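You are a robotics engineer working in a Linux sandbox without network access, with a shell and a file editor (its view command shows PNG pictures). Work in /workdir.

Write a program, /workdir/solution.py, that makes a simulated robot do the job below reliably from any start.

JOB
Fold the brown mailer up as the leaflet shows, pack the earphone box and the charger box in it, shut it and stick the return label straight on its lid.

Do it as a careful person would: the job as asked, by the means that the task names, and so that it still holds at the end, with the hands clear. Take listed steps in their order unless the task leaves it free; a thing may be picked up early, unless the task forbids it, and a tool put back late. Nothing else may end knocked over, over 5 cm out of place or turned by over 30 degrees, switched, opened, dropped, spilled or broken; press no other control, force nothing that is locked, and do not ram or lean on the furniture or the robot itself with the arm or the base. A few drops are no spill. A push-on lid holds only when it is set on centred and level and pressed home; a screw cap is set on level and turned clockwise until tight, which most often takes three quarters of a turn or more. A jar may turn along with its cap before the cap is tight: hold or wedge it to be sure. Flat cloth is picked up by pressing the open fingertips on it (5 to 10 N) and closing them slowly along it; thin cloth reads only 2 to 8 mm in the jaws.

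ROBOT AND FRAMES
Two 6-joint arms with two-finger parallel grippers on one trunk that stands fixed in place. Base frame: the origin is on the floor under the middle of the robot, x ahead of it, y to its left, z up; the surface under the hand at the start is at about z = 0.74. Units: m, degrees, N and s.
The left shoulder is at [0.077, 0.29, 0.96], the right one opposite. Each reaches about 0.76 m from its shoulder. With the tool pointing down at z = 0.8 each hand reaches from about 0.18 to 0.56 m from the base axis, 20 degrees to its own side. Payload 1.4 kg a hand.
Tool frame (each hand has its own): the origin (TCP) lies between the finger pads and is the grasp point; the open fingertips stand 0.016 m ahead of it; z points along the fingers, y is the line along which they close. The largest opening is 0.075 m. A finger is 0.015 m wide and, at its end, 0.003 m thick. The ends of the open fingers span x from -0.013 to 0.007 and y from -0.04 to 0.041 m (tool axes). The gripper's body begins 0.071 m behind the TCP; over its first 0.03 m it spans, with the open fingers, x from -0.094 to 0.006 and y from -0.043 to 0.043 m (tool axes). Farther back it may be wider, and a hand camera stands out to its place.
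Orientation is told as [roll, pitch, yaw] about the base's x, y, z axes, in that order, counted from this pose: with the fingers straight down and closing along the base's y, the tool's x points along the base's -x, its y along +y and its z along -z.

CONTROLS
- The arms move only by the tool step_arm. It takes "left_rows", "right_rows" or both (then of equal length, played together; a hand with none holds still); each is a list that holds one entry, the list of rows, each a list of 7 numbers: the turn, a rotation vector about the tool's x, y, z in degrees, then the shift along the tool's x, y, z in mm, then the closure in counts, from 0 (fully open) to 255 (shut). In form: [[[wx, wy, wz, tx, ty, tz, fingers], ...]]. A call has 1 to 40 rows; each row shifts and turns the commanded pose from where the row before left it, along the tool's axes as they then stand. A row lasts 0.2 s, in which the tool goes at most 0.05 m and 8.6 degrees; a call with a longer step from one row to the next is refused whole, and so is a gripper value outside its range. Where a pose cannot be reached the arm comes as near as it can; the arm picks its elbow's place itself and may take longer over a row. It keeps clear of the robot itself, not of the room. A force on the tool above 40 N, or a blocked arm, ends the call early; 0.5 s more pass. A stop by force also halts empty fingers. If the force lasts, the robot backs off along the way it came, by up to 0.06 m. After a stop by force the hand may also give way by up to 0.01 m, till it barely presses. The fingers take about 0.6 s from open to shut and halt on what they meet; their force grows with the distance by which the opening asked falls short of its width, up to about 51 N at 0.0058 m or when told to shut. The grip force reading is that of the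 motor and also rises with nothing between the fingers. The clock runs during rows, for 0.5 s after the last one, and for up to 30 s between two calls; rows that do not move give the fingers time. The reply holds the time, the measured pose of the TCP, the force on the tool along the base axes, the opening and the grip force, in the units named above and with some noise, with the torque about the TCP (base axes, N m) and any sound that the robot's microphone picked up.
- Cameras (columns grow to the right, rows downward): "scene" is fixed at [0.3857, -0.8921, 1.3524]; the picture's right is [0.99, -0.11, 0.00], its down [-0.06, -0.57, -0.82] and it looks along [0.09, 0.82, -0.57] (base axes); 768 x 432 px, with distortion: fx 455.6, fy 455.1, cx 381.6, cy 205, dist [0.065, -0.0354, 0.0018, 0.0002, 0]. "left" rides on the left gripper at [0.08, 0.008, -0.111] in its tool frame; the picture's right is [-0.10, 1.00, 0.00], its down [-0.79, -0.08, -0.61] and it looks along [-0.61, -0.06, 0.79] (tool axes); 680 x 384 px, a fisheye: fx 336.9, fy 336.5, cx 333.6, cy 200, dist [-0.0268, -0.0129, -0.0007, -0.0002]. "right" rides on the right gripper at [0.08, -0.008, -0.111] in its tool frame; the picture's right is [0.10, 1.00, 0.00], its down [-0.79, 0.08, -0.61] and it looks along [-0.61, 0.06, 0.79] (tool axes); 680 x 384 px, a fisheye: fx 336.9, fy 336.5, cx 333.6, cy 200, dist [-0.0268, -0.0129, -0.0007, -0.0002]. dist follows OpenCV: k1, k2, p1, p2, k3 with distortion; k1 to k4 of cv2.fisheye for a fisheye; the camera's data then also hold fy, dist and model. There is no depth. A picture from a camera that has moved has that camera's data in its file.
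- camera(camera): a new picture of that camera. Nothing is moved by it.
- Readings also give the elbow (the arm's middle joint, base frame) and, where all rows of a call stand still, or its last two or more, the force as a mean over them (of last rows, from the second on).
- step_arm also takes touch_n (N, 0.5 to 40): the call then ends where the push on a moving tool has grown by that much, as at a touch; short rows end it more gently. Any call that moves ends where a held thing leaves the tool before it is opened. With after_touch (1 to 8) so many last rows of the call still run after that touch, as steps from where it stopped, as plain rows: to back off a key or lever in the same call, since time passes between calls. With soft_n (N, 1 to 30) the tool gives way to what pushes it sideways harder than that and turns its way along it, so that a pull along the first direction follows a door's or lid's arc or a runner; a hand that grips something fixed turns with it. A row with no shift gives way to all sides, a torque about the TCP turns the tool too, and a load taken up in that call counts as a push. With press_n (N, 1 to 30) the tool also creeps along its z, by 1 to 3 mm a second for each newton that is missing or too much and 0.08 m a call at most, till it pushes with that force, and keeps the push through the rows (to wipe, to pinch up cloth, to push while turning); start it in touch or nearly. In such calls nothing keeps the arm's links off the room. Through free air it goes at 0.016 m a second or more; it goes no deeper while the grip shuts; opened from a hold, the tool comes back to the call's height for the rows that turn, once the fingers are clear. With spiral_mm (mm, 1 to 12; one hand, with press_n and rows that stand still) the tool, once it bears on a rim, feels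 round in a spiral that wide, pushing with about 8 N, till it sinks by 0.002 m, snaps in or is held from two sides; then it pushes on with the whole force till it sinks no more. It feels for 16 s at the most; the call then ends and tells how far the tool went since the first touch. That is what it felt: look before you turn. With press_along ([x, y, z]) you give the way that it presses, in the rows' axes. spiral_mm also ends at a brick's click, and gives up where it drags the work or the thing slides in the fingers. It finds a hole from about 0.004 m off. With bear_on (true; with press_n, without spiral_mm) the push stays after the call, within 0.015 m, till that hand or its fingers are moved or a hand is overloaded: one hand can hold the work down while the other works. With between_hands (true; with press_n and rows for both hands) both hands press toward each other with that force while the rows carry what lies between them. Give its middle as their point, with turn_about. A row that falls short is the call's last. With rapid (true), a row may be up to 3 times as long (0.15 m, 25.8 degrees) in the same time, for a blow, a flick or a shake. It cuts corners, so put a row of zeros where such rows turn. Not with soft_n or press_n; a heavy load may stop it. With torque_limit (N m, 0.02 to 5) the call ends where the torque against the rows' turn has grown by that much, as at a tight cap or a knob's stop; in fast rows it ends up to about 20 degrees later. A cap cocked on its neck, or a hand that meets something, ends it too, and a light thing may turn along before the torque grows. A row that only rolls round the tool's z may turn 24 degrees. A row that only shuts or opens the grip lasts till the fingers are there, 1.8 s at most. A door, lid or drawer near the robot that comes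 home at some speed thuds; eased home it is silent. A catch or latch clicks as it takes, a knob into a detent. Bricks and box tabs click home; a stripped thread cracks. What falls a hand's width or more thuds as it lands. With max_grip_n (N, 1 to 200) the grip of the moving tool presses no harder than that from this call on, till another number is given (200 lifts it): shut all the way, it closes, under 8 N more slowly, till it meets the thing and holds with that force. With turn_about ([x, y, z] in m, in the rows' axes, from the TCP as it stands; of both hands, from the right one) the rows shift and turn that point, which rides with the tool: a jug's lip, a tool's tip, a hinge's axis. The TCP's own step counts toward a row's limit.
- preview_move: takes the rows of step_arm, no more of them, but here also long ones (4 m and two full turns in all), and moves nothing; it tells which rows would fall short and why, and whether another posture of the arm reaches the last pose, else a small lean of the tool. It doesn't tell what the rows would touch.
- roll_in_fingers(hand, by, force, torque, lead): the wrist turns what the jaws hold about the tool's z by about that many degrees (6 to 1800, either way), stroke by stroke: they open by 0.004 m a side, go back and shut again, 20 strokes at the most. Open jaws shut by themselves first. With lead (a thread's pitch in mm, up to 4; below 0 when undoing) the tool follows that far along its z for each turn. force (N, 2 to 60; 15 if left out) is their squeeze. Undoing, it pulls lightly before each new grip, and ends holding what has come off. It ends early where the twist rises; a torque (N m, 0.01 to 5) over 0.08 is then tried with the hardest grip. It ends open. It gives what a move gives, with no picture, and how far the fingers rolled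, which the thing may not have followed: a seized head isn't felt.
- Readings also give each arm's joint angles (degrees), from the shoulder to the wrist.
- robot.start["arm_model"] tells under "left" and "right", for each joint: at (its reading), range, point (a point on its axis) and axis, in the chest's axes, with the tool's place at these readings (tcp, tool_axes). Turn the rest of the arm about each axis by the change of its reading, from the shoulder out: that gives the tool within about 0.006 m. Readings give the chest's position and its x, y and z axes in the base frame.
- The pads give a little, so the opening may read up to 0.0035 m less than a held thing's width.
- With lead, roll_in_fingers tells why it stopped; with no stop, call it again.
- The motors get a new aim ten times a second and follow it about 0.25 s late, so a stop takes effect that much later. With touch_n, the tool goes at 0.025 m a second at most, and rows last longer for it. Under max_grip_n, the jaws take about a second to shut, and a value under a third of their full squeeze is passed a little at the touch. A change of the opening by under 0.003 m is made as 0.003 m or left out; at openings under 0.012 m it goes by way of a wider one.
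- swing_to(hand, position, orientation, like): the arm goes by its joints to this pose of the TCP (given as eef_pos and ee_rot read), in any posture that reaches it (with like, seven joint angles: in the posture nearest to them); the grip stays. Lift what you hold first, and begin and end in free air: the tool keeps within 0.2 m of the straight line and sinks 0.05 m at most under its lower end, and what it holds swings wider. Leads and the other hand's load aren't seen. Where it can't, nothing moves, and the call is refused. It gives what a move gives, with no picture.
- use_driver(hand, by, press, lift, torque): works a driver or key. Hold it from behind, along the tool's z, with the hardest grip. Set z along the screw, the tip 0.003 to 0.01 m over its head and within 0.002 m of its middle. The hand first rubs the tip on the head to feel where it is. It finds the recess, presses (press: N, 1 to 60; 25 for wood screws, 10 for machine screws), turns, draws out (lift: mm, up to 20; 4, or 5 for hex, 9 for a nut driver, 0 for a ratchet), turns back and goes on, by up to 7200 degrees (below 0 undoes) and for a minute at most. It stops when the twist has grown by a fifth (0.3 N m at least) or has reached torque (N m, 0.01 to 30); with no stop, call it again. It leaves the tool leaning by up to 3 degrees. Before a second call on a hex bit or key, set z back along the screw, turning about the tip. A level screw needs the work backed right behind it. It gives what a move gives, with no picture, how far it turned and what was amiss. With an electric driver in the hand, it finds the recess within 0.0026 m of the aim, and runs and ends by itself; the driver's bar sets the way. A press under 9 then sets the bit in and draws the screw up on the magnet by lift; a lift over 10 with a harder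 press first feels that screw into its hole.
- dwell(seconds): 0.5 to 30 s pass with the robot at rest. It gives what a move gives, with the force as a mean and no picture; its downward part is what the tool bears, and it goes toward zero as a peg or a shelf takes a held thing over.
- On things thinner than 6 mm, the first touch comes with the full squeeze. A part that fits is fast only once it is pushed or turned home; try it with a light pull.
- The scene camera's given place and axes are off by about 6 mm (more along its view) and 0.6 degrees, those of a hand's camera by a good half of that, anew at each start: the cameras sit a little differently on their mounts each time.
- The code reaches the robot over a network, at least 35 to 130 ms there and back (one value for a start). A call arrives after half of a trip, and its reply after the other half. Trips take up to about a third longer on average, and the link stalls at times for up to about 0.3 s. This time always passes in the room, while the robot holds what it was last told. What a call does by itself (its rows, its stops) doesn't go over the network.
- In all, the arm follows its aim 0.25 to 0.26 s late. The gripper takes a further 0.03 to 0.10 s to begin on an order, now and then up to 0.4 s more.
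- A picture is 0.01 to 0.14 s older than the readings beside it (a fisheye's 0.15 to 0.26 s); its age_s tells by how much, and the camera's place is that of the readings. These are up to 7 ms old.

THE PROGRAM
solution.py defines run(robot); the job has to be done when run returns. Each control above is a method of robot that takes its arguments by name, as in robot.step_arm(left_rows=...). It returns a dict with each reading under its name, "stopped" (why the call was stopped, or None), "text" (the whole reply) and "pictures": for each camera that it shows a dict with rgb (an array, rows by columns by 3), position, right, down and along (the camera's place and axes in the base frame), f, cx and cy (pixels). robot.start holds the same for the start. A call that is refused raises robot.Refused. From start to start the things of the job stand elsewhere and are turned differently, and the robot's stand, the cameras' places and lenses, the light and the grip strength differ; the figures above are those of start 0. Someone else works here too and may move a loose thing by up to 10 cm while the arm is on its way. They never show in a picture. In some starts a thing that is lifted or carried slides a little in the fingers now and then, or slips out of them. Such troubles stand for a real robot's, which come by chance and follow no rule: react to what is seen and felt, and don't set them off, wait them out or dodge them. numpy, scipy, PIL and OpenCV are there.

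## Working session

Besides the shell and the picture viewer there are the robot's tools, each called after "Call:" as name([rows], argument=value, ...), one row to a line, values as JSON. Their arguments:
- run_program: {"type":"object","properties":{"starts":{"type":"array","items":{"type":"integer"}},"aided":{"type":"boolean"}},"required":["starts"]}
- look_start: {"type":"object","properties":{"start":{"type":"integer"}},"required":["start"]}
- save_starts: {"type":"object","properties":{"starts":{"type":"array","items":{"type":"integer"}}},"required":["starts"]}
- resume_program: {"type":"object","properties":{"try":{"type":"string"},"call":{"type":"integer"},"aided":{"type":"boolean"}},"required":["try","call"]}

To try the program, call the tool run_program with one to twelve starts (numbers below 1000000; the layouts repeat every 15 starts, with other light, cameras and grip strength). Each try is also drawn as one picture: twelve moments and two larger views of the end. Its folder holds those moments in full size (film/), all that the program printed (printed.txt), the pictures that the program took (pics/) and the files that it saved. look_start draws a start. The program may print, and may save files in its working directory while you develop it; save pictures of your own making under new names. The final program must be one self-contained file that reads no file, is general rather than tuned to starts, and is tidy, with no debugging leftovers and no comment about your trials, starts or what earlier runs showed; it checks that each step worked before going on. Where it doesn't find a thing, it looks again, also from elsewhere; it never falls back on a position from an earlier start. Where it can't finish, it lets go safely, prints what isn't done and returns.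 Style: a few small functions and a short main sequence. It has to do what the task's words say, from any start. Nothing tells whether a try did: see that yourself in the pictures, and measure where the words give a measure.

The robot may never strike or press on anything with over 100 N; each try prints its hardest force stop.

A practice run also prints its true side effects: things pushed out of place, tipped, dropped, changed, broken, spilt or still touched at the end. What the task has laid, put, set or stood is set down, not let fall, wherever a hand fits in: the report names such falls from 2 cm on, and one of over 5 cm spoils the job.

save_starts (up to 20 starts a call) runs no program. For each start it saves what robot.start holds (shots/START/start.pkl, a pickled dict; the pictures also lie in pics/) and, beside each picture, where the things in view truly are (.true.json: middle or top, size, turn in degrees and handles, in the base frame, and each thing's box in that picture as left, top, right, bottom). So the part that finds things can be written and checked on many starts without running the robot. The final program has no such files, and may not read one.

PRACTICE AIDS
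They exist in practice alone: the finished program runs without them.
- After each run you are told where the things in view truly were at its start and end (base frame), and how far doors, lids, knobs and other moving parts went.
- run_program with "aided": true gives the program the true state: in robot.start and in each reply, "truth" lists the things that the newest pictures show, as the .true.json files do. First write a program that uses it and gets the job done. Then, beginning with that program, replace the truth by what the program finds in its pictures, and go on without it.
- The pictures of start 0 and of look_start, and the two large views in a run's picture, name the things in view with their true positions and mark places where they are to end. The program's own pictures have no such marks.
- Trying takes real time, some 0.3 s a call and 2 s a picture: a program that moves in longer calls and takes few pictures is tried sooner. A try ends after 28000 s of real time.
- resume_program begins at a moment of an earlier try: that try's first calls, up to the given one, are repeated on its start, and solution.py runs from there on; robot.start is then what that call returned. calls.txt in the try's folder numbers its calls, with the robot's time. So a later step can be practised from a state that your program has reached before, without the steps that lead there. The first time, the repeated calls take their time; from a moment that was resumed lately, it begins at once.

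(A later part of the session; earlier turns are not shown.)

```bash
cd /workdir && cat plan.py main.py
```

```text
from job import *

# ---------------------------------------------------------------- getting to know the table
SIGHTS = [(70, -20, 170, 0, 20, 10), (150, 0, 110, 0, 0, 35), (130, 130, 120, 0, 25, 30), (110, 60, 110, 90, 0, 0), (10, -10, 110, -20, 25, 0),
          (90, 40, 170, 90, 60, 0), (130, 20, 110, 0, 10, -20), (50, -30, 110, 90, 20, 25), (120, 0, 130, 45, 10, 0),
          (90, -30, 110, -35, 30, 25), (130, 0, 120, 70, 40, 0), (40, 0, 120, 20, 35, 20), (180, -20, 110, -10, 5, 0)]
OVERVIEWS = [('right', 250, 400, 210, 0, 15), ('right', 330, 380, 220, 90, 10), ('left', 300, 380, 230, 90, 10), ('left', 120, 400, 200, 0, 15),
             ('left', 0, 460, 190, -25, 30), ('left', 200, 480, 190, 0, 25), ('left', 120, 290, 230, 0, 0), ('left', 220, 300, 180, 60, 0)]
EDGES = {'near': (180, (.08, .33), [0]), 'left': (90, (.2, .55), [0]), 'right': (-90, (.22, .55), [0]), 'leaflet': (0, (.1, .45), range(-21, 22, 3))}
SURE = {'earphone box': .6, 'charger box': .55, 'label': .48}


def fit_arms(job, sightings):
    """Fits the arms' joint offsets, their cameras' mounts and the blank's place to the sightings."""
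    mounts = [pose(p=hand.shift) @ hand.given_mount for hand in job.hands]

    def miss(x):
        box, out = nudge(job.box, (x[24], x[25], 0, 0, 0, x[26])), []
        for hand, q, seen in sightings:
            i = job.hands.index(hand)
            E = inv(box @ seen) @ hand.fk(q + x[12 * i:12 * i + 6]) @ nudge(mounts[i], x[12 * i + 6:12 * i + 12])
            out += [*(apply(E, (0, 0, .15)) - (0, 0, .15)) / MM, *np.degrees(turn_of(E)) * 3]
        return np.r_[out, x / np.r_[([.04] * 6 + [.0005] * 3 + [.005] * 3) * 2, .01, .01, .02]]

    fit = least_squares(miss, np.r_[job.left.offset, FREE, job.right.offset, np.zeros(9)], loss='soft_l1', f_scale=2, x_scale=.01, ftol=1e-3)
    for i, hand in enumerate(job.hands):
        hand.offset, hand.mount = fit.x[12 * i:12 * i + 6], nudge(mounts[i], fit.x[12 * i + 6:12 * i + 12])
    job.place(nudge(job.box, (fit.x[24], fit.x[25], 0, 0, 0, fit.x[26])))
    return np.abs(fit.fun[:-27].reshape(-1, 6)).max(1)


def calibrate(job):
    """Finds the flat blank, and learns from many views of it where the hands and their cameras truly are."""
    found = [find_mailer(job.picture('scene'), {})]
    job.move({hand: [hand.home()] for hand in job.hands}, **FAST)
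    for name in ('scene', 'right', 'left'):
        if max(score for score, _ in found) < .7:
            found.append(find_mailer(job.picture(name), {}))
    score, box = max(found, key=lambda f: f[0])
    require(score > .3, 'the blank is not to be seen')
    job.place(box)
    sightings, (x, y, _) = [], apply(box, (0, .05, 0))
    for hand, span in ((job.right, (-.24, -.1)), (job.left, (-.1, -.04))):
        pictures, middle = [], on_table(np.clip(x - .05, .37, .41), np.clip(y, *span), -90)
        for waypoint in [w for w in (hand.at(*sight, box=middle) for sight in SIGHTS) if hand.room(w[0]) > 0][:9]:
            job.go(hand, waypoint, **FAST)
            picture, first = job.view(hand), not any(h is hand for h, *_ in sightings)
            blank = find_mailer(picture, {}, job.box)[1] if first else job.box
            seen, _, _, count, share = track(picture, inv(blank) @ picture['pose'], {}, {}, (20, 4), (1, 1), (40, 30, 30, 20, 12, 8, 5, 4, 4))
            pictures.append(picture)
            if count > 80 and share > .5:
                sightings.append((hand, hand.q + hand.bias(hand.q) - hand.offset, seen))
                if first:
                    fit_arms(job, sightings)
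        hand.shift = mount_shift(pictures, hand)
        job.go(hand, hand.home(), **FAST)
        job.note('sights', hand.side, len(pictures), sum(h is hand for h, *_ in sightings), hand.shift / MM)  #dev
        require(sum(h is hand for h, *_ in sightings) >= 4, 'the blank was seen too seldom')
    misses = fit_arms(job, sightings)
    job.note('calibrated', misses, job.box[:2, 3] / MM, heading(job.box), job.where(), *(np.degrees(h.offset) for h in job.hands))  #dev
    require(np.sort(misses)[-2] < 7, 'the views of the blank disagree')


def survey(job):
    """Finds the small boxes, the label, the leaflet's foot and the table's edges."""
    pictures, best, site = [], {}, job.site
    for side, *view in OVERVIEWS:
        hand = getattr(job, side)
        job.move({h: [hand.at(*view, box=on_table(0, 0, -90)) if h is hand else h.home()] for h in job.hands}, **FAST)
        pictures.append(job.view(hand))
        if side == 'left':
            for name in SURE:
                best[name] = max(best.get(name, (0, None)), find(pictures[-1], name), key=lambda f: f[0])
        if len(pictures) >= 4 and not job.again and all(best[name][0] > SURE[name] + .1 for name in SURE):
            break
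    job.go(hand, hand.home(), **FAST)
    for name, (score, place) in best.items():
        require(score > SURE[name], f'the {name} is not to be seen')
        site.things[name] = place
    pictures.append(job.picture('scene'))
    for name, (outward, span, turns) in EDGES.items():
        edge = find_edge(pictures[:-1], outward, span, turns)
        site.edges[name] = find_edge(pictures, outward, span, turns) if edge is None else edge
        require(site.edges[name] is not None, f'the {name} edge is not to be seen')
        job.note(name, '%.2f' % find_edge.top, site.edges[name][:2, 3] / MM, heading(site.edges[name]))  #dev
    job.note('things', [(n, '%.2f' % s, p[:2, 3] / MM, round(heading(p))) for n, (s, p) in best.items()])  #dev


# ---------------------------------------------------------------- choosing where to work

def lack(margins, wanted):
    """The cost of keeping less than the wanted margin, by the smallest along the last axis."""
    return np.maximum(wanted - margins.min(-1), 0) ** 2


def spread(poses, points):
    """The points, carried by each of the poses."""
    return points @ poses[..., :3, :3].swapaxes(-1, -2) + poses[..., None, :3, 3]


def swept(work):
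    """The points, in the mailer's frame, through which the hands pass low down in this work."""
    points = []
    for hand, waypoints in work:
        poses = [inv(hand.box) @ M for M, _ in waypoints]
        points += [apply(blend(A, B, t), hand_points()) for A, B in zip(poses, poses[1:] + poses[-1:]) for t in (0, .5)]
    points = np.concatenate(points)
    return points[np.unique(np.floor(points / .02), axis=0, return_index=True)[1]]


def best_pose(job, work, outline, bearing, liked, boxes=()):
    """The pose of the mailer that suits this work best; and by how much (mm) its present pose falls short of that."""
    def local(hand, M, push):
        M, B = liked @ inv(hand.box) @ M, (liked @ inv(hand.box))[:3, :3]
        return inv(liked) @ (hand.bent(M, np.r_[B @ push[:3], B @ push[3:]]) if push.any() else M)

    tools = [(hand, np.array([local(hand, *waypoint) for waypoint in waypoints])) for hand, waypoints in work]
    points = swept(work)
    points = points[(points[:, 2] < .15) & (np.hypot(*points[:, :2].T) > .06)]

    def cost(poses):
        room = np.concatenate([hand.room(poses[:, None] @ M) for hand, M in tools], 1)
        clear, support = job.site.clearance(spread(poses, points), boxes), job.site.support(spread(poses, bearing))
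        free = job.site.clearance(spread(poses, outline), boxes)
        best_pose.parts = room, clear.min(1), support.min(1), free.min(1)  #dev
        return lack(room, 14) + 2 * lack(clear, 18) + 6 * lack(free, 8) + 2 * lack(support, 14)

    options = []
    for yaw in range(-135, -59, 5):
        poses = np.array([on_table(x, y, yaw) for x in np.arange(.32, .47, .01) for y in np.arange(-.32, .03, .02)])
        costs = cost(poses) + (((poses - liked)[:, :2, 3] / .02) ** 2).sum(1) + ((yaw - heading(liked)) / 5) ** 2
        options.append((costs.min(), poses[costs.argmin()]))
    best = min(options, key=lambda option: option[0])[1]
    present, least = np.sqrt(cost(np.array([job.box, best])))
    job.note('best pose', best[:2, 3] / MM, round(heading(best)), 'cost %.0f now %.0f' % (least, present), 'room %.0f @%d clear %.0f support %.0f free %.0f' % (best_pose.parts[0][1].min(), best_pose.parts[0][1].argmin(), *(p[1] for p in best_pose.parts[1:])))  #dev
    return best, present - least


def slide_path(job, target):
    """Poses that take the flat blank to the target, clear of the feeder and the leaflet and without tipping off the table."""
    middle = np.array([0, .05, 0])
    start, end, turning = apply(job.box, middle), apply(target, middle), wrap(heading(target) - heading(job.box))
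    options = []
    for turning in {turning, turning - 360 * np.sign(turning) * (abs(turning) > 150)}:
        for bulge in [(x, y, 0) for x in np.arange(-.12, .13, .02) for y in np.arange(-.16, .09, .02)]:
            t = np.linspace(0, 1, 25)
            places = start + np.outer(t, end - start) + np.outer(np.sin(np.pi * t), bulge)
            path = np.array([pose(rz(heading(job.box) + turning * k), p) @ pose(p=-middle) for k, p in zip(t, places)])
            points = spread(path, RIM[::6])
            cost = lack(job.site.clearance(points), 22) + lack(points[..., 0] / MM, 130) + lack(job.site.support(places[:, None]), 80)
            cost += lack(job.site.clearance(points, BOXES), 22) / 10
            options.append((cost.mean() + np.linalg.norm(bulge) / MM / 4 + abs(turning) / 10, path))
    return min(options, key=lambda option: option[0])[1]


def slide_spots(job, poses, spots):
    """The two spots at which the hands can best press on the mailer while it goes through these poses."""
    clouds, costs = {}, {}
    for hand in job.hands:
        places = spread(poses, spots).swapaxes(0, 1)
        tools = np.array([[hand.over(p, 3)[0] for p in path] for path in places])
        clouds[hand] = spread(tools, hand_points(0))
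        costs[hand] = lack(hand.room(tools), 14) + lack(job.site.support(places), 25) + lack(job.site.clearance(clouds[hand]).min(-1), 15)

    def cost(pair):
        a, b = clouds[job.left][pair[0]], clouds[job.right][pair[1]]
        gaps = np.linalg.norm(a[:, :, None] - b[:, None], axis=-1).ravel() / MM
        apart = (a[:, 0, 1] - b[:, 0, 1]) / MM
        return costs[job.left][pair[0]] + costs[job.right][pair[1]] + lack(gaps, 75) + lack(apart, 260) / 100

    pair = min(np.ndindex(len(spots), len(spots)), key=cost)
    job.note('spots', spots[list(pair), :2].ravel() / MM, 'cost %.0f' % cost(pair) ** .5)  #dev
    return dict(zip(job.hands, spots[list(pair)]))


def slide(job, path, spots, force=7):
    """Presses a fingertip of each hand on the card and slides the mailer along the path, stroke by stroke."""
    def distance(A, B):
        return np.linalg.norm(apply(A, spots) - apply(B, spots), axis=1).max() / MM

    for hand in job.hands:
        hand.grip = SHUT
    for _ in range(12):
        if distance(job.box, path[-1]) < 12:
            return
        ahead = path[np.argmin([distance(job.box, P) for P in path]):]
        goal = [P for i, P in enumerate(ahead) if i == 0 or distance(job.box, P) < 170 and abs(wrap(heading(P) - heading(job.box))) < 38][-1]
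        chosen = slide_spots(job, np.array([blend(job.box, goal, t) for t in (0, .5, 1)]), spots)
        job.move({h: [h.lifted(110), h.over(apply(job.box, chosen[h]), 110)] for h in job.hands}, max_grip_n=200, **FAST)
        job.move({h: [h.over(apply(job.box, chosen[h]), z, (0, 0, -f)) for z, f in ((25, 0), (14, 0), (8, 0), (3, 1), (3, 4), (3, force))]
                  for h in job.hands}, speed=35, spin=7)
        for _ in range(3):
            start = job.box
            held = {h: apply(inv(start) @ h.goal, (.0065, 0, .016)) for h in job.hands}
            tracks = {h: [apply(blend(start, goal, t), held[h]) for t in np.linspace(0, 1, 7)] for h in job.hands}
            job.move({h: [h.over(b, 3, .55 * force * unit(b - a + 1e-9) - (0, 0, force)) for a, b in zip(tracks[h], tracks[h][1:])]
                      + [h.over(tracks[h][-1], 3, (0, 0, -force))] for h in job.hands}, speed=15)
            job.place(blend(start, goal, .85))
            job.note('stroke to', goal[:2, 3] / MM, round(heading(goal)))  #dev
            seen = job.look(job.right, **WIDE) or job.look(job.left, **WIDE)
            if not seen or distance(goal, path[-1]) > 1 or not 7 < distance(job.box, goal) < 40:
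                break
        job.move({h: [h.shifted(0, 0, 0), h.shifted(0, 0, 110)] for h in job.hands})
        require(seen or job.look(job.right, **WIDE), 'the mailer was lost from sight')
    raise Failed('the mailer does not slide')


# ---------------------------------------------------------------- the small boxes
PACKING = (0, 34)
GRASPS = [(yaw, pitch) for yaw in (0, 180) for pitch in (-15, 0, 12, 25, 38)]
HARD = 220
STANDING = ((-97, -60, -99), (97, 60, 72)), ((-140, 49, 70), (140, 64, 240))


def on_box(hand, place, grasp, z, down=0, x=0, y=0):
    """The waypoint of a grip on the middle of a small box's long sides; the grasp is the tool's yaw and pitch."""
    yaw, pitch = grasp
    back = (9 - .14 * pitch) * np.cos(np.radians(yaw))
    return hand.at(x, y - back, z + .22 * max(0, -pitch), yaw, pitch, push=(0, 0, -down), box=place)


def others(job, name):
    return [other for other in BOXES if other != name and other not in job.done]


def hand_cost(job, name, tools, points, wanted=8, mailer=None):
    """How badly each row of the left hand's poses suits its reach and the things about, with the mailer among them once it stands."""
    mailer, points = job.box if job.angles else mailer, spread(tools, points).reshape(len(tools), -1, 3)
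    clear = job.site.clearance(points, others(job, name))
    if mailer is not None:
        clear = np.min([clear, *(outside(mailer, points, *block) for block in STANDING)], 0)
    return 2 * lack(job.left.room(tools), 8) + 3 * lack(clear, wanted)


def grasp_cost(job, name, places, grasp, mailer=None):
    """How badly this grasp suits a small box at each of these places."""
    tools = places[:, None] @ np.array([on_box(job.left, np.eye(4), grasp, z)[0] for z in (3, 55, 110)])
    stopped = sum((np.abs(tools - M) < (.35, .35, .35, .07)).all((2, 3)).any(1) for M in job.stops)
    return hand_cost(job, name, tools, hand_points(BOXES[name][0] + 16), 8, mailer) + 150 * stopped


def travel(job, *waypoints, name=None, **options):
    """Takes the left hand to the first waypoint by the way that keeps best clear of all things, and then along the others."""
    hand, points, ways = job.left, hand_points(75), []
    if job.carried:
        name, place, grasp = job.carried
        load = np.r_[rectangle(*BOXES[name][:2]), [(0, 0, -30)]] * MM
        points = np.r_[points, apply(inv(on_box(hand, place, grasp, 3)[0]) @ place, load)]
    start, end = hand.goal, waypoints[0][0]
    for height in (95, 130, 170, 215):
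        first, last = [raised((M, FREE), max(0, height - hand.tip(0, M)[2]))[0] for M in (start, end)]
        for aside in [(x, y, 0) for x in (0, -.06, -.12, .06) for y in (0, .07, .14)]:
            middle = pose(p=aside) @ blend(first, last, .5)
            for way in ([start, first, M, last, end] for M in (middle, hand.over(middle[:3, 3], hand.tip(0, middle)[2])[0])):
                tools = np.array([blend(A, B, t) for A, B in zip(way, way[1:]) for t in (.2, .4, .6, .8, 1)])
                length = sum(np.linalg.norm((B - A)[:3] * (.1, .1, .1, 1)) for A, B in zip(way, way[1:]))
                ways.append((hand_cost(job, name, tools[:, None], points, 22).mean() + length / MM / 40, way[1:-1]))
    way = min(ways, key=lambda option: option[0])[1]
    job.note('travel cost %.0f (plain %.0f)' % (min(c for c, _ in ways), ways[0][0]), *(hand.tip(0, M).round() for M in (start, way[1], end)))  #dev
    job.go(hand, *[(M, FREE) for M in way], *waypoints, **{**FAST, **options})


def place_cost(job, name, places, avoid):
    """How badly each of these places suits a small box that is to keep clear of these points."""
    rim = spread(places, np.array([(x, y, 0) for x in (-.5, 0, .5) for y in (-.5, -.17, .17, .5)]) * BOXES[name] * MM)
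    gaps = cKDTree(np.r_[avoid, apply(job.box, job.outline())][:, :2]).query(rim[..., :2])[0] / MM
    return lack(gaps, 30) + 10 * (lack(gaps, 15) + lack(job.site.clearance(rim + (0, 0, .015), others(job, name)), 12) + lack(job.site.support(rim), 10))


def find_again(job, hand, name):
    """Finds a small box or the label near where it was, from where the hand is; tells how far (mm) it has moved."""
    was = job.site.things[name]
    score, place = find(job.view(hand), name, (was[:2, 3] - .18, was[:2, 3] + .18))
    job.note('find', name, '%.2f' % score, place[:2, 3] / MM, round(heading(place)), job.whereis(name))  #dev
    if score < SURE[name]:
        return None
    if abs(wrap(heading(place) - heading(was))) > 90:
        place = place @ pose(rz(180))
    job.site.things[name] = place
    return np.linalg.norm(apply(place, rectangle(.05, .08)) - apply(was, rectangle(.05, .08)), axis=1).max() / MM


def search(job, name):
    """Looks for a small box or the label all over the table."""
    hand = job.left
    for _, *view in OVERVIEWS[2:]:
        waypoint = hand.at(*view, box=on_table(0, 0, -90))
        if hand_cost(job, name, waypoint[0][None, None], hand_points(75), 20)[0] < HARD:
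            travel(job, waypoint, grip=OPEN)
            score, place = find(job.view(hand), name)
            if score > SURE[name] + .08:
                job.site.things[name] = place
                return
    raise Failed(f'the {name} is not to be seen')


def take_box(job, hand, name, grasp):
    """Picks a small box up; False if it is not where it was thought to be or is not held."""
    things, width = job.site.things, BOXES[name][0]
    travel(job, *[on_box(hand, things[name], grasp, z) for z in (110, 45)], name=name, grip=OPEN)
    for _ in range(3):
        moved = find_again(job, hand, name)
        if moved is None:
            search(job, name)
        if moved is None or moved > 30 or moved > 8 and grasp_cost(job, name, things[name][None], grasp)[0] > 1.5 * HARD:
            return False
        if moved < 5 and hand.tip()[2] < 36:
            break
        job.go(hand, on_box(hand, things[name], grasp, 30))
    job.go(hand, *[on_box(hand, things[name], grasp, z) for z in (28, 28, 8, 3, 3)], grip=counts(width + 16), speed=15)
    job.go(hand, *[hand.stay()] * 3, grip=SHUT, max_grip_n=25)
    job.tell(hand, 'gripped')  #dev
    if abs(hand.opening / MM - width) < 5:
        job.carried = name, things[name], grasp
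        return True
    job.go(hand, hand.stay(), raised(hand.stay(), 100), grip=OPEN)
    return False


def set_down(job, hand, name, at, floor=0):
    """Lowers a small box by the waypoints at(z, down), lets it go and rises."""
    job.go(hand, *[at(floor + z, down) for z, down in ((22, 0), (9, 0), (3, 1), (3, 3))], speed=18)
    held, job.carried = abs(hand.opening / MM - BOXES[name][0]) < 6, None
    job.tell(hand, 'set down')  #dev
    job.go(hand, *[at(floor + 3, 0)] * 2, grip=counts(BOXES[name][0] + 7), max_grip_n=200)
    job.go(hand, at(floor + 28, 0), at(110, 0), speed=18)
    return held


def drag(job, name):
    """Drags a small box by a fingertip on its top to where it can be gripped."""
    def at(place, grasp, z, push=(0, 0, 0)):
        return hand.at(0, grasp[2], BOXES[name][2] + z, *grasp[:2], box=place)[0], np.r_[push, 0, 0, 0]

    def touch_cost(places, grasp):
        return hand_cost(job, name, places[:, None] @ np.array([at(np.eye(4), grasp, z)[0] for z in (0, 45, 90)]), hand_points(0), 12)

    hand, things = job.left, job.site.things
    grasp = min([(yaw, pitch, y) for yaw in range(0, 360, 30) for pitch in (0, 20, 38) for y in (0, -22, 22)],
                key=lambda grasp: touch_cost(things[name][None], grasp)[0] + abs(grasp[2]))
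    shifts = np.array([pose(p=(x, y, 0)) for x in np.arange(-.12, .13, .02) for y in np.arange(-.12, .13, .02)])
    places, halfway = shifts @ things[name], (shifts + np.eye(4)) / 2 @ things[name]
    cost = np.min([grasp_cost(job, name, places, other) for other in GRASPS], 0) + np.linalg.norm(shifts[:, :2, 3], axis=1) / MM
    cost += sum(share * (place_cost(job, name, P, np.zeros((0, 3))) + touch_cost(P, grasp)) for share, P in ((1, places), (.25, halfway)))
    shift = shifts[cost.argmin()]
    job.note('drag', name, grasp, shift[:2, 3] / MM, 'cost %.0f %.0f' % (touch_cost(things[name][None], grasp)[0] ** .5, cost.min() ** .5))  #dev
    travel(job, at(things[name], grasp, 90), at(things[name], grasp, 60), name=name, grip=OPEN, max_grip_n=200)
    if (find_again(job, hand, name) or 0) < 25:
        start, end, down = things[name], shift @ things[name], np.array([0, 0, -1.])
        job.go(hand, *[at(start, grasp, z, f * down) for z, f in ((60, 0), (40, 0), (22, 0), (10, 0), (0, 1), (0, 5))], grip=SHUT, speed=18)
        job.go(hand, at(end, grasp, 0, 2.5 * unit(shift[:3, 3] + 1e-9) + 5 * down), at(end, grasp, 0, 5 * down), at(end, grasp, 0), speed=12)
        things[name] = end
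        job.go(hand, at(end, grasp, 30))
        job.go(hand, at(end, grasp, 80), grip=OPEN)
        find_again(job, hand, name)


def park(job, name, avoid, mailer=None):
    """Sets a small box down clear of these points, where the left hand can take it up for packing."""
    hand, things = job.left, job.site.things
    for _ in range(5):
        taking = {grasp: grasp_cost(job, name, things[name][None], grasp)[0] for grasp in GRASPS}
        if min(taking.values()) > HARD:
            drag(job, name)
            continue
        places = np.array([on_table(x, y, yaw) for x in np.arange(.22, .62, .02) for y in np.arange(-.1, .36, .02) for yaw in range(-170, -9, 20)])
        cost = place_cost(job, name, places, avoid) + np.linalg.norm((places - things[name])[:, :3, 3], axis=1) / MM / 10
        places, cost = places[np.argsort(cost)[:400]], np.sort(cost)[:400]
        packing = np.min([grasp_cost(job, name, places @ pose(rz(yaw)), PACKING, mailer) for yaw in (0, 180)], 0)
        cost += (packing if job.angles else np.minimum(packing, 400)) + lack(places[:, :1, 3] / MM, 270) / 20
        places, cost = np.r_[places, places @ pose(rz(180))], np.r_[cost, cost]
        cost += 1e4 * (places[:, :2, 0] @ things[name][:2, 0] < -.3)
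        totals = {grasp: cost + grasp_cost(job, name, places, grasp) + taking[grasp] + abs(grasp[1] - 12) / 5 for grasp in GRASPS if taking[grasp] <= HARD}
        grasp = min(totals, key=lambda grasp: totals[grasp].min())
        target = places[totals[grasp].argmin()]
        job.note('park', name, grasp, target[:2, 3] / MM, round(heading(target)), 'cost %.0f' % totals[grasp].min() ** .5)  #dev
        if take_box(job, hand, name, grasp):
            job.go(hand, on_box(hand, things[name], grasp, 15))
            travel(job, on_box(hand, target, grasp, 95), speed=30)
            things[name] = target
            if set_down(job, hand, name, lambda z, down: on_box(hand, target, grasp, z, down)):
                return
            search(job, name)
    raise Failed(f'the {name} could not be moved')
from ops import *

# ---------------------------------------------------------------- the job
STEPS = [('find the blank', calibrate), ('find the other things', survey), ('lay the blank out', lay_out),
         ('crease the back wall', pry, 'back'), ('crease the front wall', pry, 'front'),
         ('stand the front wall up', fold_front), ('stand the back wall up', fold_back),
         ('turn the right ears in', fold_ears, 'right'), ('turn the left ears in', fold_ears, 'left'),
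         ('fold the left side', fold_left_side), ('fold the right side', fold_right_side), ('bring the mailer round', bring_round),
         ('pack the earphone box', pack, 'earphone box'), ('pack the charger box', pack, 'charger box'),
         ('fold the flap', fold_flap), ('fold the wings', fold_wings), ('shut the lid', shut_lid),
         ('take the label', take_label), ('stick the label on', stick_label), ('smooth the label', smooth_label)]


def retreat(job):
    """Sets down what is carried, lets go, and draws the hands back the way their fingers point."""
    job.relax()
    with contextlib.suppress(Failed):
        if job.landing:
            job.go(*job.landing, speed=15)
        if job.carried and job.left.opening > .03:
            hand, (name, place, grasp) = job.left, job.carried
            travel(job, on_box(hand, place, grasp, 100), speed=30)
            set_down(job, hand, name, lambda z, down: on_box(hand, place, grasp, z, down))
    job.carried = job.landing = None
    for hand in job.hands:
        with contextlib.suppress(Failed):
            here = hand.now
            job.go(hand, (here, FREE))
            job.go(hand, (here, FREE), (here, FREE), grip=counts(hand.opening / MM + 14), max_grip_n=200)
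            job.go(hand, raised((here @ pose(p=(0, 0, -.07)), FREE), 25), speed=15)
            job.go(hand, hand.lifted(170), hand.home(), grip=OPEN)


def attempt(job, step, *arguments):
    """Does a step, and begins it anew from a safe place if it fails; gives the last trouble, or None."""
    for job.again in (False, True, True)[:job.tries]:  #dev
        try:
            step(job, *arguments)
            return None
        except (Failed, ValueError, cv2.error) as failure:
            trouble = str(failure)
            job.failed(trouble)  #dev
            retreat(job)
            if isinstance(failure, Lost):
                job.find_anew()
    return trouble


def run(robot):
    job = Job(robot)
    for number, (what, *step) in enumerate(STEPS):
        trouble = attempt(job, *step)
        if trouble:
            print(f'Stopped, as {trouble}. Not done:', ', '.join(what for what, *_ in STEPS[number:]))
            return
```

```bash
cd /workdir && sed -n 1,420p ops.py
```

```text
from plan import *

# ---------------------------------------------------------------- front wall, back wall and ears
HOLDS = {'left': (205, 35, 26), 'right': (150, 30, 14)}
PRIES = {'back': ((111, 120.5), 1, 64, 26, 8, 3.1), 'front': ((45, -123), -1, 62.5, 21, 4, 3.8)}
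EARS = {'front': ((-55, 75, 28, -16), (-25, 75, 28, -22), (-6, 75, 28, -26), (20, 75, 35, -24), (50, 75, 44, -16),
                  (80, 60, 44, 16), (105, 60, 44, 18), (130, 60, 42, 24), (158, 60, 35, 24)),
        'back': ((-40, -20, 4, 45), (-10, -20, -10, 48), (20, -30, -10, 48), (50, -40, -8, 42),
                 (80, -45, -5, 40), (105, -45, 0, 40), (130, -45, 6, 40), (176, -45, 8, 40))}
EARS_OUT = {'front': -30, 'back': -8}


def on_side(hand, z, force=0):
    """The waypoint of both open fingertips on the blank's flat side."""
    x, pitch, _ = HOLDS[hand.side]
    return hand.at(x, 0, z, 90, pitch, push=(0, 0, -force))


def hold(job, hand):
    """Presses the blank to the table, unless the hand does so already."""
    if not hand.push.any():
        may_tip = job.again and job.angles.get('back', 0) < 50
        job.sight(hand, on_side(hand, 90), loose={'base': (0, 18), 'back': (0, 18)} if may_tip else None, grip=OPEN)
        lowering = (25, 0), (14, 0), (9, 0), (5, 0), (3, 1), (3, 2), (3, 4), (3, HOLDS[hand.side][2])
        job.go(hand, *[on_side(hand, z, force) for z, force in lowering], speed=20, give=.135)
        job.angles['back'] = job.angles.get('back', 0) + job.angles.pop('base', 0)


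def let_go(job, hand, rise=70):
    job.go(hand, hand.shifted(0, 0, 0), hand.shifted(0, 0, rise))


def prying(hand, wall, z=0, angle=0, down=0, twist=0, beyond=None, inward=0):
    """The waypoint of a hand with one fingertip in a wall's crease and the other at its cut edge, or wide open and some mm beyond it."""
    edge, side, width, *_ = PRIES[wall]
    way, span = np.array([0, side, 0]), width if beyond is None else 75
    return hand.at(*((*edge, 3 + z) - way * (span - (beyond or 0))), yaw=90, lean=-side * angle, finger=-side * span / 2,
                   push=(0, -side * inward, -down), twist=np.cross(way, (0, 0, twist)))


def grip_wall(job, wall, beyond, inward):
    """Stands the fingers astride a flat wall, shares the push between them and grips; gives the hand's dip and its push."""
    def at(z=0, **how):
        return prying(hand, wall, z, -dip, **how)

    hand, (_, side, width, press, _, dip) = job.right, PRIES[wall]
    job.sight(hand, at(105, beyond=beyond), at(45, beyond=beyond), grip=OPEN)
    job.go(hand, at(12, beyond=beyond))
    job.look(hand, reaches=(8, 5, 4, 4))
    while press > 17 and hand.room(hand.bent(*at(down=press, twist=-.2, inward=inward))) < -4:
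        press -= 2
    job.go(hand, *[at(z, down=f, twist=t, beyond=beyond) for z, f, t in ((8, 0, 0), (5, 0, 0), (2, 0, 0), (0, 2, -.07), (0, 4, -.2))])
    job.go(hand, *[at(down=4, twist=-.2, inward=.7 * inward)] * 2, grip=counts(width), max_grip_n=200)
    for _ in range(4):
        job.go(hand, *[at(down=press, twist=-.2, inward=inward)] * 2)
        on_edge = side * hand.box[:3, 0] @ hand.torque / (press * width * MM / 2) + .4 - inward / 40
        job.note('dip %.1f on edge %.2f' % (dip, on_edge - .4), press, hand.tip(side * width / 2), hand.tip(-side * width / 2), hand.box[:3, :3].T @ hand.force)  #dev
        if abs(on_edge) < .35:
            break
        dip -= .4 * on_edge
    job.go(hand, hand.stay(), hand.stay(), grip=SHUT, max_grip_n=12)
    job.tell(hand, 'edge', side * hand.opening * 500)  #dev
    return dip, press


def is_up(job, wall):
    job.sight(job.right, job.right.at(130, 0, 110, 70, 20), loose={wall: (16, 2, 45, 80) if job.again else (16, 2)})
    return job.angles[wall] > 9


def pry(job, wall):
    """Grips a flat wall between its crease and its edge and tips the hand over, till the wall stays clear of the table.

    A push toward the base gives the finger at the edge more hold, and keeps the other from sliding."""
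    def at(z=0, angle=0, **how):
        return prying(hand, wall, z, angle - dip, **how)

    hand, (_, _, width, _, beyond, _) = job.right, PRIES[wall]
    hold(job, job.left)
    if job.again and is_up(job, wall):
        return
    for inward in (5, 6, 4) if wall == 'front' else (0, 3, 5):
        dip, press = grip_wall(job, wall, beyond, inward)
        if hand.opening < .0575:
            beyond += 2.5 if hand.opening < .05 else -2.5
            job.go(hand, at(), at(), at(40), grip=OPEN)
            continue
        job.go(hand, *[at(0, a, down=np.interp(a, [10, 35], [press, 18]), twist=.33 * min(1, a / 15), inward=np.interp(a, [20, 45], [inward, 0]))
                       for a in range(5, 51, 5)], spin=6)
        job.tell(hand, 'top', PRIES[wall][1] * hand.opening * 500)  #dev
        job.go(hand, *[at(0, a, down=18, twist=.33 * (a - 28) / 25) for a in range(48, 27, -5)], spin=6)
        job.go(hand, at(0, 28, down=9), grip=counts(width + 5))
        job.go(hand, at(0, 28), at(60, 23))
        if is_up(job, wall):
            return
    raise Failed(f'the {wall} wall does not come up')


def on_wall(hand, wall, angle, load=0., out=0., down=0, pitch=16):
    """The waypoint of a finger that hooks a wall (the back wall by a wing, first with this pitch) and pushes it over the base."""
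    u, n = arc(angle)
    if wall == 'back':
        way, rim, r = 1, 164, np.interp(angle, [90, 110, 130], [144, 105, 57])
        slope, bite = 90 + np.interp(angle, [25, 90, 120], [pitch, pitch / 2 - 8, 0]), 2 + pitch / 13
        x, turned = np.interp(angle, [90, 115], [90, 45]), dict(pitch=slope - 90, lean=np.interp(angle, [60, 120, 140], [28, 38, 25]))
    else:
        way, rim, r, slope, bite = -1, 67, np.interp(angle, [15, 40, 85, 110, 140], [54, 50, 50, 57, 59.5]), 90, 4
        x, turned = -20, dict(yaw=90, pitch=15, finger=-37.5)
    y, z = (56.5, 1.5) + rim * u - (rim - r) * arc(max(angle, slope))[0] - np.interp(angle, [40, 90], [0, 2]) * n + (out, 0)
    force = load * .26 / (r * MM) * n - np.interp(angle, [45, 90], [bite, 0]) * u * (out == 0) - (.2 * down, down)
    return hand.at(x, way * y, z, push=(0, way * force[0], force[1]), **turned)


def fold_wall(job, wall, gap, force, pitch=16):
    """Pushes a wall far over the base, so that it stands about upright when it has sprung back."""
    def at(angle, load=0., **how):
        return on_wall(hand, wall, angle, load, pitch=pitch, **how)

    hand, first, last, rest = job.right, job.angles[wall], 146, 81
    job.go(hand, raised(at(first, out=gap), 35), at(first, out=gap), at(first, out=gap / 2), at(first), at(first), speed=25, max_grip_n=200)
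    job.tell(hand, 'bite', -37.5 * (hand.grip == OPEN))  #dev
    sweep = [at(a, min(1, (a - first) / (14 + .6 * first))) for a in np.arange(first + 4, last, 6)]
    job.go(hand, *sweep, at(last, 1), *[at(last, 1, down=10)] * 2, speed=20)
    level = hand.tip()[2]
    job.note('level %.0f' % level)  #dev
    require(level > (24 if wall == 'back' else 15), f'the {wall} wall has slipped off the finger')
    with contextlib.suppress(Stopped):
        for down in range(13, force + 1, 3):
            sunk = level - hand.tip()[2] - .3 * (down - 13)
            require(sunk < 12, f'the finger has slid down the {wall} wall')
            job.go(hand, *[at(last + np.clip(sunk, 0, 9) + 3, 1, down=down)] * 2)
    job.tell(hand, 'over %d %.1f' % (down, sunk), -37.5 * (hand.grip == OPEN)); job.ang('', ('left',))  #dev
    job.go(hand, *[at(a, min(1, (a - rest) / 20), out=.1) for a in np.linspace(last, rest, 8)], at(rest, out=12), raised(at(rest, out=12), 60), speed=25)
    job.angles.update({wall: rest, **{f'{side} {wall} ear': EARS_OUT[wall] for side in HOLDS}})


def fold_front(job):
    hand = job.right
    pry(job, 'front') if job.again else hold(job, job.left)
    job.sight(hand, hand.at(40, -90, 110, 90, 15), loose={'front': 4}, grip=OPEN)
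    fold_wall(job, 'front', 7, 31)
    job.sight(hand, hand.at(120, -20, 130, 70, 20), loose={'front': (81, 55, 25), 'right front ear': 15, 'left front ear': 15})
    require(job.angles['front'] > 68, 'the front wall does not stand')


def back_stands(job):
    hand = job.right
    job.sight(hand, hand.at(230, 0, 150, 65, 30), hand.at(190, 0, 100, 75, 30), loose={'back': (78, 60, 44, 28, 12), 'lid': 3, 'front': 4})
    return job.angles['back'] > 62


def fold_back(job):
    def hook(pitch):
        return on_wall(hand, 'back', job.angles['back'], out=10, pitch=pitch)

    hand = job.right
    hold(job, job.left)
    if job.again and back_stands(job):
        return
    if job.again and job.angles['back'] < 20:
        pry(job, 'back')
    if job.angles['back'] < 25:
        job.sight(hand, hand.at(120, 50, 130), hand.at(150, 160, 100, 0, 25, 20), loose={'back': 4}, grip=SHUT)
    else:
        job.go(hand, hand.at(230, 0, 150, 65, 30), hand.at(220, 80, 200, 0, 18, 20), grip=SHUT)
    pitch = next((pitch for pitch in (16, 21, 26, 31) if hand.room(raised(hook(pitch), 45)[0]) > 10), 36)
    job.note('hook pitch', pitch)  #dev
    job.go(hand, raised(hook(pitch), 45), max_grip_n=200)
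    if job.angles['back'] < 25:
        job.look(hand, {'back': 4})
    fold_wall(job, 'back', 10, 13, pitch)
    job.go(hand, hand.at(220, 80, 185, 0, 18, 20), speed=38, spin=7)
    require(back_stands(job), 'the back wall does not stand')


def on_ear(hand, end, angle, force=0., out=0, up=0, beyond=0):
    """The waypoint of a fingertip that pushes an ear low down, where its wall is hardly loaded.

    The back wall leans, so that its ears rise as they turn, and the fingertip rises with them."""
    way, table, (u, n) = (1 if end == 'back' else -1), np.array(EARS[end]), arc(angle)
    rise = np.interp(angle, [-10, 35, 90, 150], [0, 1, 1, 0]) * (end == 'back')
    (x, y), z = (38 - 5 * rise) * u - 5 * n, np.interp(angle, [20, 60], [14, 10]) + 12 * rise
    turned = [np.interp(angle, table[:, 0], column) for column in table.T[1:]]
    return hand.at(90 + x + out, way * (58.5 - y + beyond), z + up, *turned, push=(force * n[0], -way * force * n[1], 0))


def behind_ear(hand, end):
    """The waypoints that bring a fingertip behind an ear: from above at the front, and low from the side under the leaning back wall."""
    steps = ((50, 60, 8), (42, 3, 8), (5, 0, 8)) if end == 'back' else ((10, 100, 0), (0, 40, 0))
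    return [on_ear(hand, end, EARS[end][0][0], 0, *step) for step in (*steps, (0, 0, 0))]


def sticks_out(job, hand, picture, ear):
    """Whether card shows, beside the rest of the mailer, where this ear would stand if it were left out."""
    camera, brown = inv(hand.box) @ picture['pose'], brownness(cv2.GaussianBlur(picture['rgb'], (0, 0), .7))
    free = (cv2.dilate(covered(picture, camera, job.angles, PANELS), np.ones((11, 11))) == 0) & np.isfinite(brown)
    regions = [free & (covered(picture, camera, {**job.angles, ear: angle}, [ear]) > 0) for angle in (-10, -45)]
    job.note('ear out', ear, ['%d/%d' % ((brown[r] > .09).sum(), r.sum()) for r in regions])  #dev
    return any((brown[region] > .09).sum() > .25 * region.sum() for region in regions)


def sweep_ear(job, hand, end):
    def at(angle, force=0., **how):
        return on_ear(hand, end, angle, force, **how)

    first, last = EARS[end][0][0], EARS[end][-1][0]
    job.go(hand, *behind_ear(hand, end), grip=SHUT, speed=25, spin=7, max_grip_n=200)
    job.tell(hand, 'behind')  #dev
    job.go(hand, *[at(a, np.interp(a, [-15, 15], [0, 2])) for a in np.linspace(first, last, 16)], at(last, 2), spin=6)
    job.tell(hand, 'swept'); job.ang('ear', (hand.side,))  #dev
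    easing = [at(a, np.interp(a, [90, 158], [0, 1.8])) for a in np.linspace(last - 18, 80, 5)]
    job.go(hand, *easing, at(80, out=20, up=10), at(80, out=50, up=70), spin=7)


def fold_ears(job, side):
    """Sweeps both ears of a side far in, while the other hand holds the blank."""
    hand, holder = job.hands if side == 'left' else job.hands[::-1]
    ears = {f'{side} {end} ear': end for end in ('back', 'front')}
    if side == 'right':
        shift_for(job, ear_work(job), BEARING, 16)
    hold(job, holder)
    if hand.push.any():
        let_go(job, hand)
    job.sight(hand, hand.at(190, 0, 100, 75, 30), loose={'back': 6, 'front': 4})
    for ear, end in ears.items():
        if job.angles[ear] < 45:
            sweep_ear(job, hand, end)
            job.angles[ear] = 84
    job.sight(hand, hand.at(190, 0, 120, 75, 30), loose={'back': (68, 52), 'front': 6, **dict.fromkeys(ears, 8)})
    job.ang('ears', (hand.side,))  #dev
    picture = job.view(hand)
    missed = {ear: EARS_OUT[end] for ear, end in ears.items() if sticks_out(job, hand, picture, ear)}
    job.angles.update(missed)
    require(not missed, f'the {side} ears do not stay in')


# ---------------------------------------------------------------- side walls
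BESIDE = (250, -6, 105, 0, 35, 45)
ROLLING = ((55, 64, 30, 2.5), (54, 64, 15, 2.5), (50, 58, 4, 2.5), (42, 50, 0, 2.5), (30, 42, 0, 2), (20, 36, 0, 1), (20, 26, 0, 0), (20, 16, 0, -1))


def on_front(hand, wall=90, up=0, down=0):
    """The waypoint of a pinch on the front wall from above."""
    box = hand.box @ pose(p=(0, 0, up * MM)) @ hinged(rx(90 - wall), (0, -56.5, 1.5))
    return hand.at(50, -56.5, 36, 90, 30, push=(0, 0, -down), box=box)


def square_front(job):
    """Pinches the front wall and sets it upright."""
    hand = job.right
    job.sight(hand, on_front(hand, 85, up=70), loose={'back': 8, 'front': 8}, grip=counts(44))
    wall = job.angles['front']
    job.go(hand, on_front(hand, wall, up=40), on_front(hand, wall), on_front(hand, wall), max_grip_n=200)
    job.go(hand, *[hand.stay()] * 4, grip=SHUT)
    job.go(hand, on_front(hand, wall, down=4), *[on_front(hand, 93, down=6)] * 2, on_front(hand))
    job.go(hand, on_front(hand), on_front(hand), on_front(hand, up=80), grip=counts(44))
    job.angles['front'] = 89


def on_lid(hand, wall=90, out=0, down=0, upright=False):
    """The waypoint of a pinch on the lid from the side."""
    y, z = (56.5, 1.5) + 134 * arc(wall)[0]
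    return hand.at(77 + out, y, z + .3 * out, 90, 52, push=(0, 0, -down), roll=0 if upright else wall - 90)


def take_lid(job, hand):
    """Pinches the lid and stands the back wall up by it."""
    job.sight(hand, hand.at(190, 10, 160, 72, 42), on_lid(hand, job.angles['back'], 75, upright=True), loose={'back': 8, 'front': 4}, grip=OPEN)
    wall = job.angles['back']
    job.go(hand, *[on_lid(hand, wall + 3, out, upright=True) for out in (65, 0)], max_grip_n=200)
    job.go(hand, *[on_lid(hand, a) for a in np.linspace((wall + 84) / 2, 84, 5)], grip=SHUT)
    job.tell(hand, 'pinch')  #dev
    require(hand.opening > MM, 'the lid is not held')
    job.angles['back'] = 84


def rising(hand, outer, bend, load=0., out=0, opening=0):
    """The waypoint of a finger that pushes on the inner wall, for these angles of the side's creases."""
    u, n = arc(outer + bend)
    x, z = (93.3, 1.5) + 70.4 * arc(outer)[0] + 67 * u - 22 * arc(max(outer + bend, 56))[0] - 1.5 * n + (out, 0)
    return hand.at(x, -6, z + out / 8, 0, 35, 45 - .7 * out, -3 - opening / 2, (load * n[0], 0, load * n[1]))


def astride(hand, z, opening, lean=0, inward=0., down=0., out=0):
    """The waypoint of a hand whose outer fingertip lies on the upright side wall."""
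    return hand.at(95 + out, -6, z, 0, 35, lean, opening / 2, (-inward, 0, -down))


def tilted(hand, waypoint, tilt, up):
    """The waypoint of a hand that holds the mailer, tilted about the hand's own side and lifted."""
    lifted = pose(p=(0, 0, up * MM)) @ hinged(ry(-hand.sign * tilt), (-hand.sign * 95, 0, 0))
    return hand.box @ lifted @ inv(hand.box) @ waypoint[0], FREE


def raise_side(job, hand, holder, pressed):
    """Lifts the mailer, to a better spot if need be, sets its side down on a finger and pushes that side upright."""
    job.sight(hand, hand.at(*BESIDE), loose={'back': 4, hand.side + ' outer': (0, 45) if job.again else 2}, grip=SHUT)
    spot, gain = best_pose(job, side_work(job, hand), job.outline(), BEARING[:4], job.box, BOXES)
    aside = spot @ inv(job.box) if gain > 7 else np.eye(4)
    held, pressed = (aside @ holder.goal, FREE), (aside @ pressed[0], pressed[1])
    job.place(aside @ job.box)
    job.landing = holder, held
    job.move({hand: [hand.at(*BESIDE), rising(hand, 9, 11, out=35)], holder: [tilted(holder, held, 4, 52)]}, speed=15, spin=3, max_grip_n=200)
    job.ang('tilt', (hand.side,))  #dev
    job.go(hand, rising(hand, 9, 11, out=10), *[rising(hand, 9, 11)] * 2)
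    job.move({hand: [rising(hand, 9, 11, f) for f in (0, 0, .5, 1, 1.5)], holder: [tilted(holder, held, t, 13 * t) for t in (3, 2, 1, 0)] + [pressed]})
    job.landing = None
    job.go(hand, *[rising(hand, a, 18, 2.2) for a in (15, 24, 33, 42)], speed=20)
    job.tell(hand, 'half', -3); job.ang('', (hand.side,))  #dev
    job.go(hand, *[rising(hand, a, 18, f, opening=width) for a, f, width in (
        (46, 2.3, 25), (50, 2.3, 50), (55, 2.4, 64), (64, 2.4, 64), (73, 2.4, 64), (82, 2.4, 64), (90, 2.4, 64))], speed=20, grip=counts(64))
    job.go(hand, rising(hand, 91, 32, 3, opening=64), rising(hand, 91, 45, 3, opening=64), astride(hand, 55, 64, 45, 3, 1), speed=14)
    job.tell(hand, 'span', 32); job.ang('', (hand.side,))  #dev


def raise_rolled_side(job, hand, holder, pressed):
    """Pushes a side upright whose inner wall has been rolled over before."""
    job.go(holder, pressed)
    job.sight(hand, astride(hand, 130, 75, 45, out=70), loose={hand.side + ' outer': (50, 88)}, grip=OPEN)
    pushing = [astride(hand, z, 75, 60, inward, out=out) for z, out, inward in ((80, 65, 0), (38, 60, 0), (38, 25, 1), (45, 3, 3))]
    job.go(hand, *pushing, speed=15, max_grip_n=200)
    job.go(hand, astride(hand, 55, 64, 45, 3, 1), grip=counts(64))


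def latch_side(job, hand):
    """Rolls the inner wall over the ears, squeezes the two layers together and drags the tabs down into their slots."""
    names = [f'{hand.side} {name}' for name in ('outer', 'top', 'inner', 'front ear', 'back ear')]
    job.heard, stood = '', job.angles.get(names[0], 0) > 84
    for z, opening, lean, down in ROLLING:
        job.go(hand, *[astride(hand, z, opening, lean, 1.5 * (z > 25), down)] * 2, grip=counts(opening))
        if opening in (50, 26): job.tell(hand, 'astride', opening / 2); job.ang('', (hand.side,))  #dev
    job.go(hand, *[astride(hand, 22, 9, down=-1)] * 3, grip=SHUT, max_grip_n=200)
    job.tell(hand, 'squeeze', 5); job.ang('', (hand.side,))  #dev
    require(hand.opening > .0065, f'the {hand.side} side has not rolled over')
    job.angles.update(zip(names, (50, 50, 80, 88, 88)))
    job.go(hand, *[astride(hand, 22, 9)] * 3, max_grip_n=9)
    for down in (11.5, 15, 18.5, 22, 24):
        if job.heard.count('click') < 2:
            with contextlib.suppress(Stopped):
                job.go(hand, astride(hand, 20, 9, down=down), give=.17)
            job.tell(hand, 'press', 5); job.ang('', (hand.side,))  #dev
    job.go(hand, astride(hand, 20, 9))
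    require(stood or job.heard.count('click') > 1, f'the {hand.side} tabs have not clicked home')
    job.angles.update(zip(names, (90, 81, 99, 90, 90)))


def grip_side(job, hand):
    """Grips a finished side wall, unless the hand does so already."""
    if hand.grip != SHUT:
        job.sight(hand, hand.at(200, -6, 150, 0, 35, 30), astride(hand, 110, 24, 10), grip=counts(24))
        job.go(hand, astride(hand, 80, 24), astride(hand, 32, 24), astride(hand, 32, 24), speed=20)
        job.go(hand, *[astride(hand, 32, 9)] * 3, grip=SHUT, max_grip_n=200)
    require(5 < hand.opening / MM < 13, 'the side wall is not held')


def leave_side(job, hand):
    z = hand.tip(0, hand.goal)[2]
    job.go(hand, astride(hand, z, 24), astride(hand, z, 24), astride(hand, 110, 24, 10), hand.at(210, -6, 140, 0, 35, 30), grip=counts(24), max_grip_n=200)


def fold_left_side(job):
    left, right = job.hands
    for hand in job.hands:
        if hand.push.any():
            let_go(job, hand, 100)
    job.go(left, left.home(), **FAST)
    if 'left inner' not in job.angles:
        shift_for(job, side_work(job, left, right), BEARING[:4], 8)
    square_front(job)
    take_lid(job, right)
    (raise_rolled_side if 'left inner' in job.angles else raise_side)(job, left, right, on_lid(right, 84, down=8))
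    job.go(right, on_lid(right, 92, down=8))
    latch_side(job, left)
    job.angles['back'] = 89
    job.go(left, astride(left, 20, 16), astride(left, 32, 16), grip=counts(20), max_grip_n=200)
    job.go(left, *[astride(left, 32, 9)] * 3, grip=SHUT)
    job.go(right, on_lid(right, 86))
    job.go(right, on_lid(right, 86), on_lid(right, 86, 75, upright=True), right.at(220, 0, 130, 45, 35, 20), grip=counts(40))


def fold_right_side(job):
    left, right = job.hands
    grip_side(job, left)
    (raise_rolled_side if 'right inner' in job.angles else raise_side)(job, right, left, astride(left, 32, 9, down=8))
    latch_side(job, right)
    job.angles.update(front=89, back=90)
    leave_side(job, right)
    job.go(left, astride(left, 32, 9))


# ---------------------------------------------------------------- packing
SLOTS = {'earphone box': -31, 'charger box': 31}
VANTAGE = (200, 0, 160, 85, 42)


def bring_round(job):
    """Carries the open mailer by its side wall to where it can be packed and shut."""
    left, right = job.hands
    grip_side(job, left)
    job.sight(right, right.at(*VANTAGE), loose={'lid': 3})
    job.go(right, right.home(), **FAST)
    target, _ = best_pose(job, closing_work(job), job.outline(), BEARING[:4], CLOSING, BOXES)
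    here, there = left.stay(), (target @ inv(job.box) @ left.goal, FREE)
    job.landing = left, here
    job.go(left, raised(here, 0), raised(here, 30), raised(there, 30), raised(there, 8), there, speed=15, spin=3, max_grip_n=30)
    job.landing = None
    job.place(target)
    leave_side(job, left)
    job.sight(left, left.at(*VANTAGE), loose={'lid': 3}, grip=OPEN)
    job.closing = target
    require(not strayed(job), 'the mailer has not come round')


def strayed(job):
    return np.linalg.norm(apply(job.box, BEARING[:4]) - apply(job.closing, BEARING[:4]), axis=1).max() > .05


def find_at(job, hand, name, height, dark=0.):
    """The score and the pose of a small box near the fingers whose underside is this many mm over the table; dark card is left out."""
    picture, tip = job.view(hand), apply(hand.now, (0, 0, .016))[:2]
```

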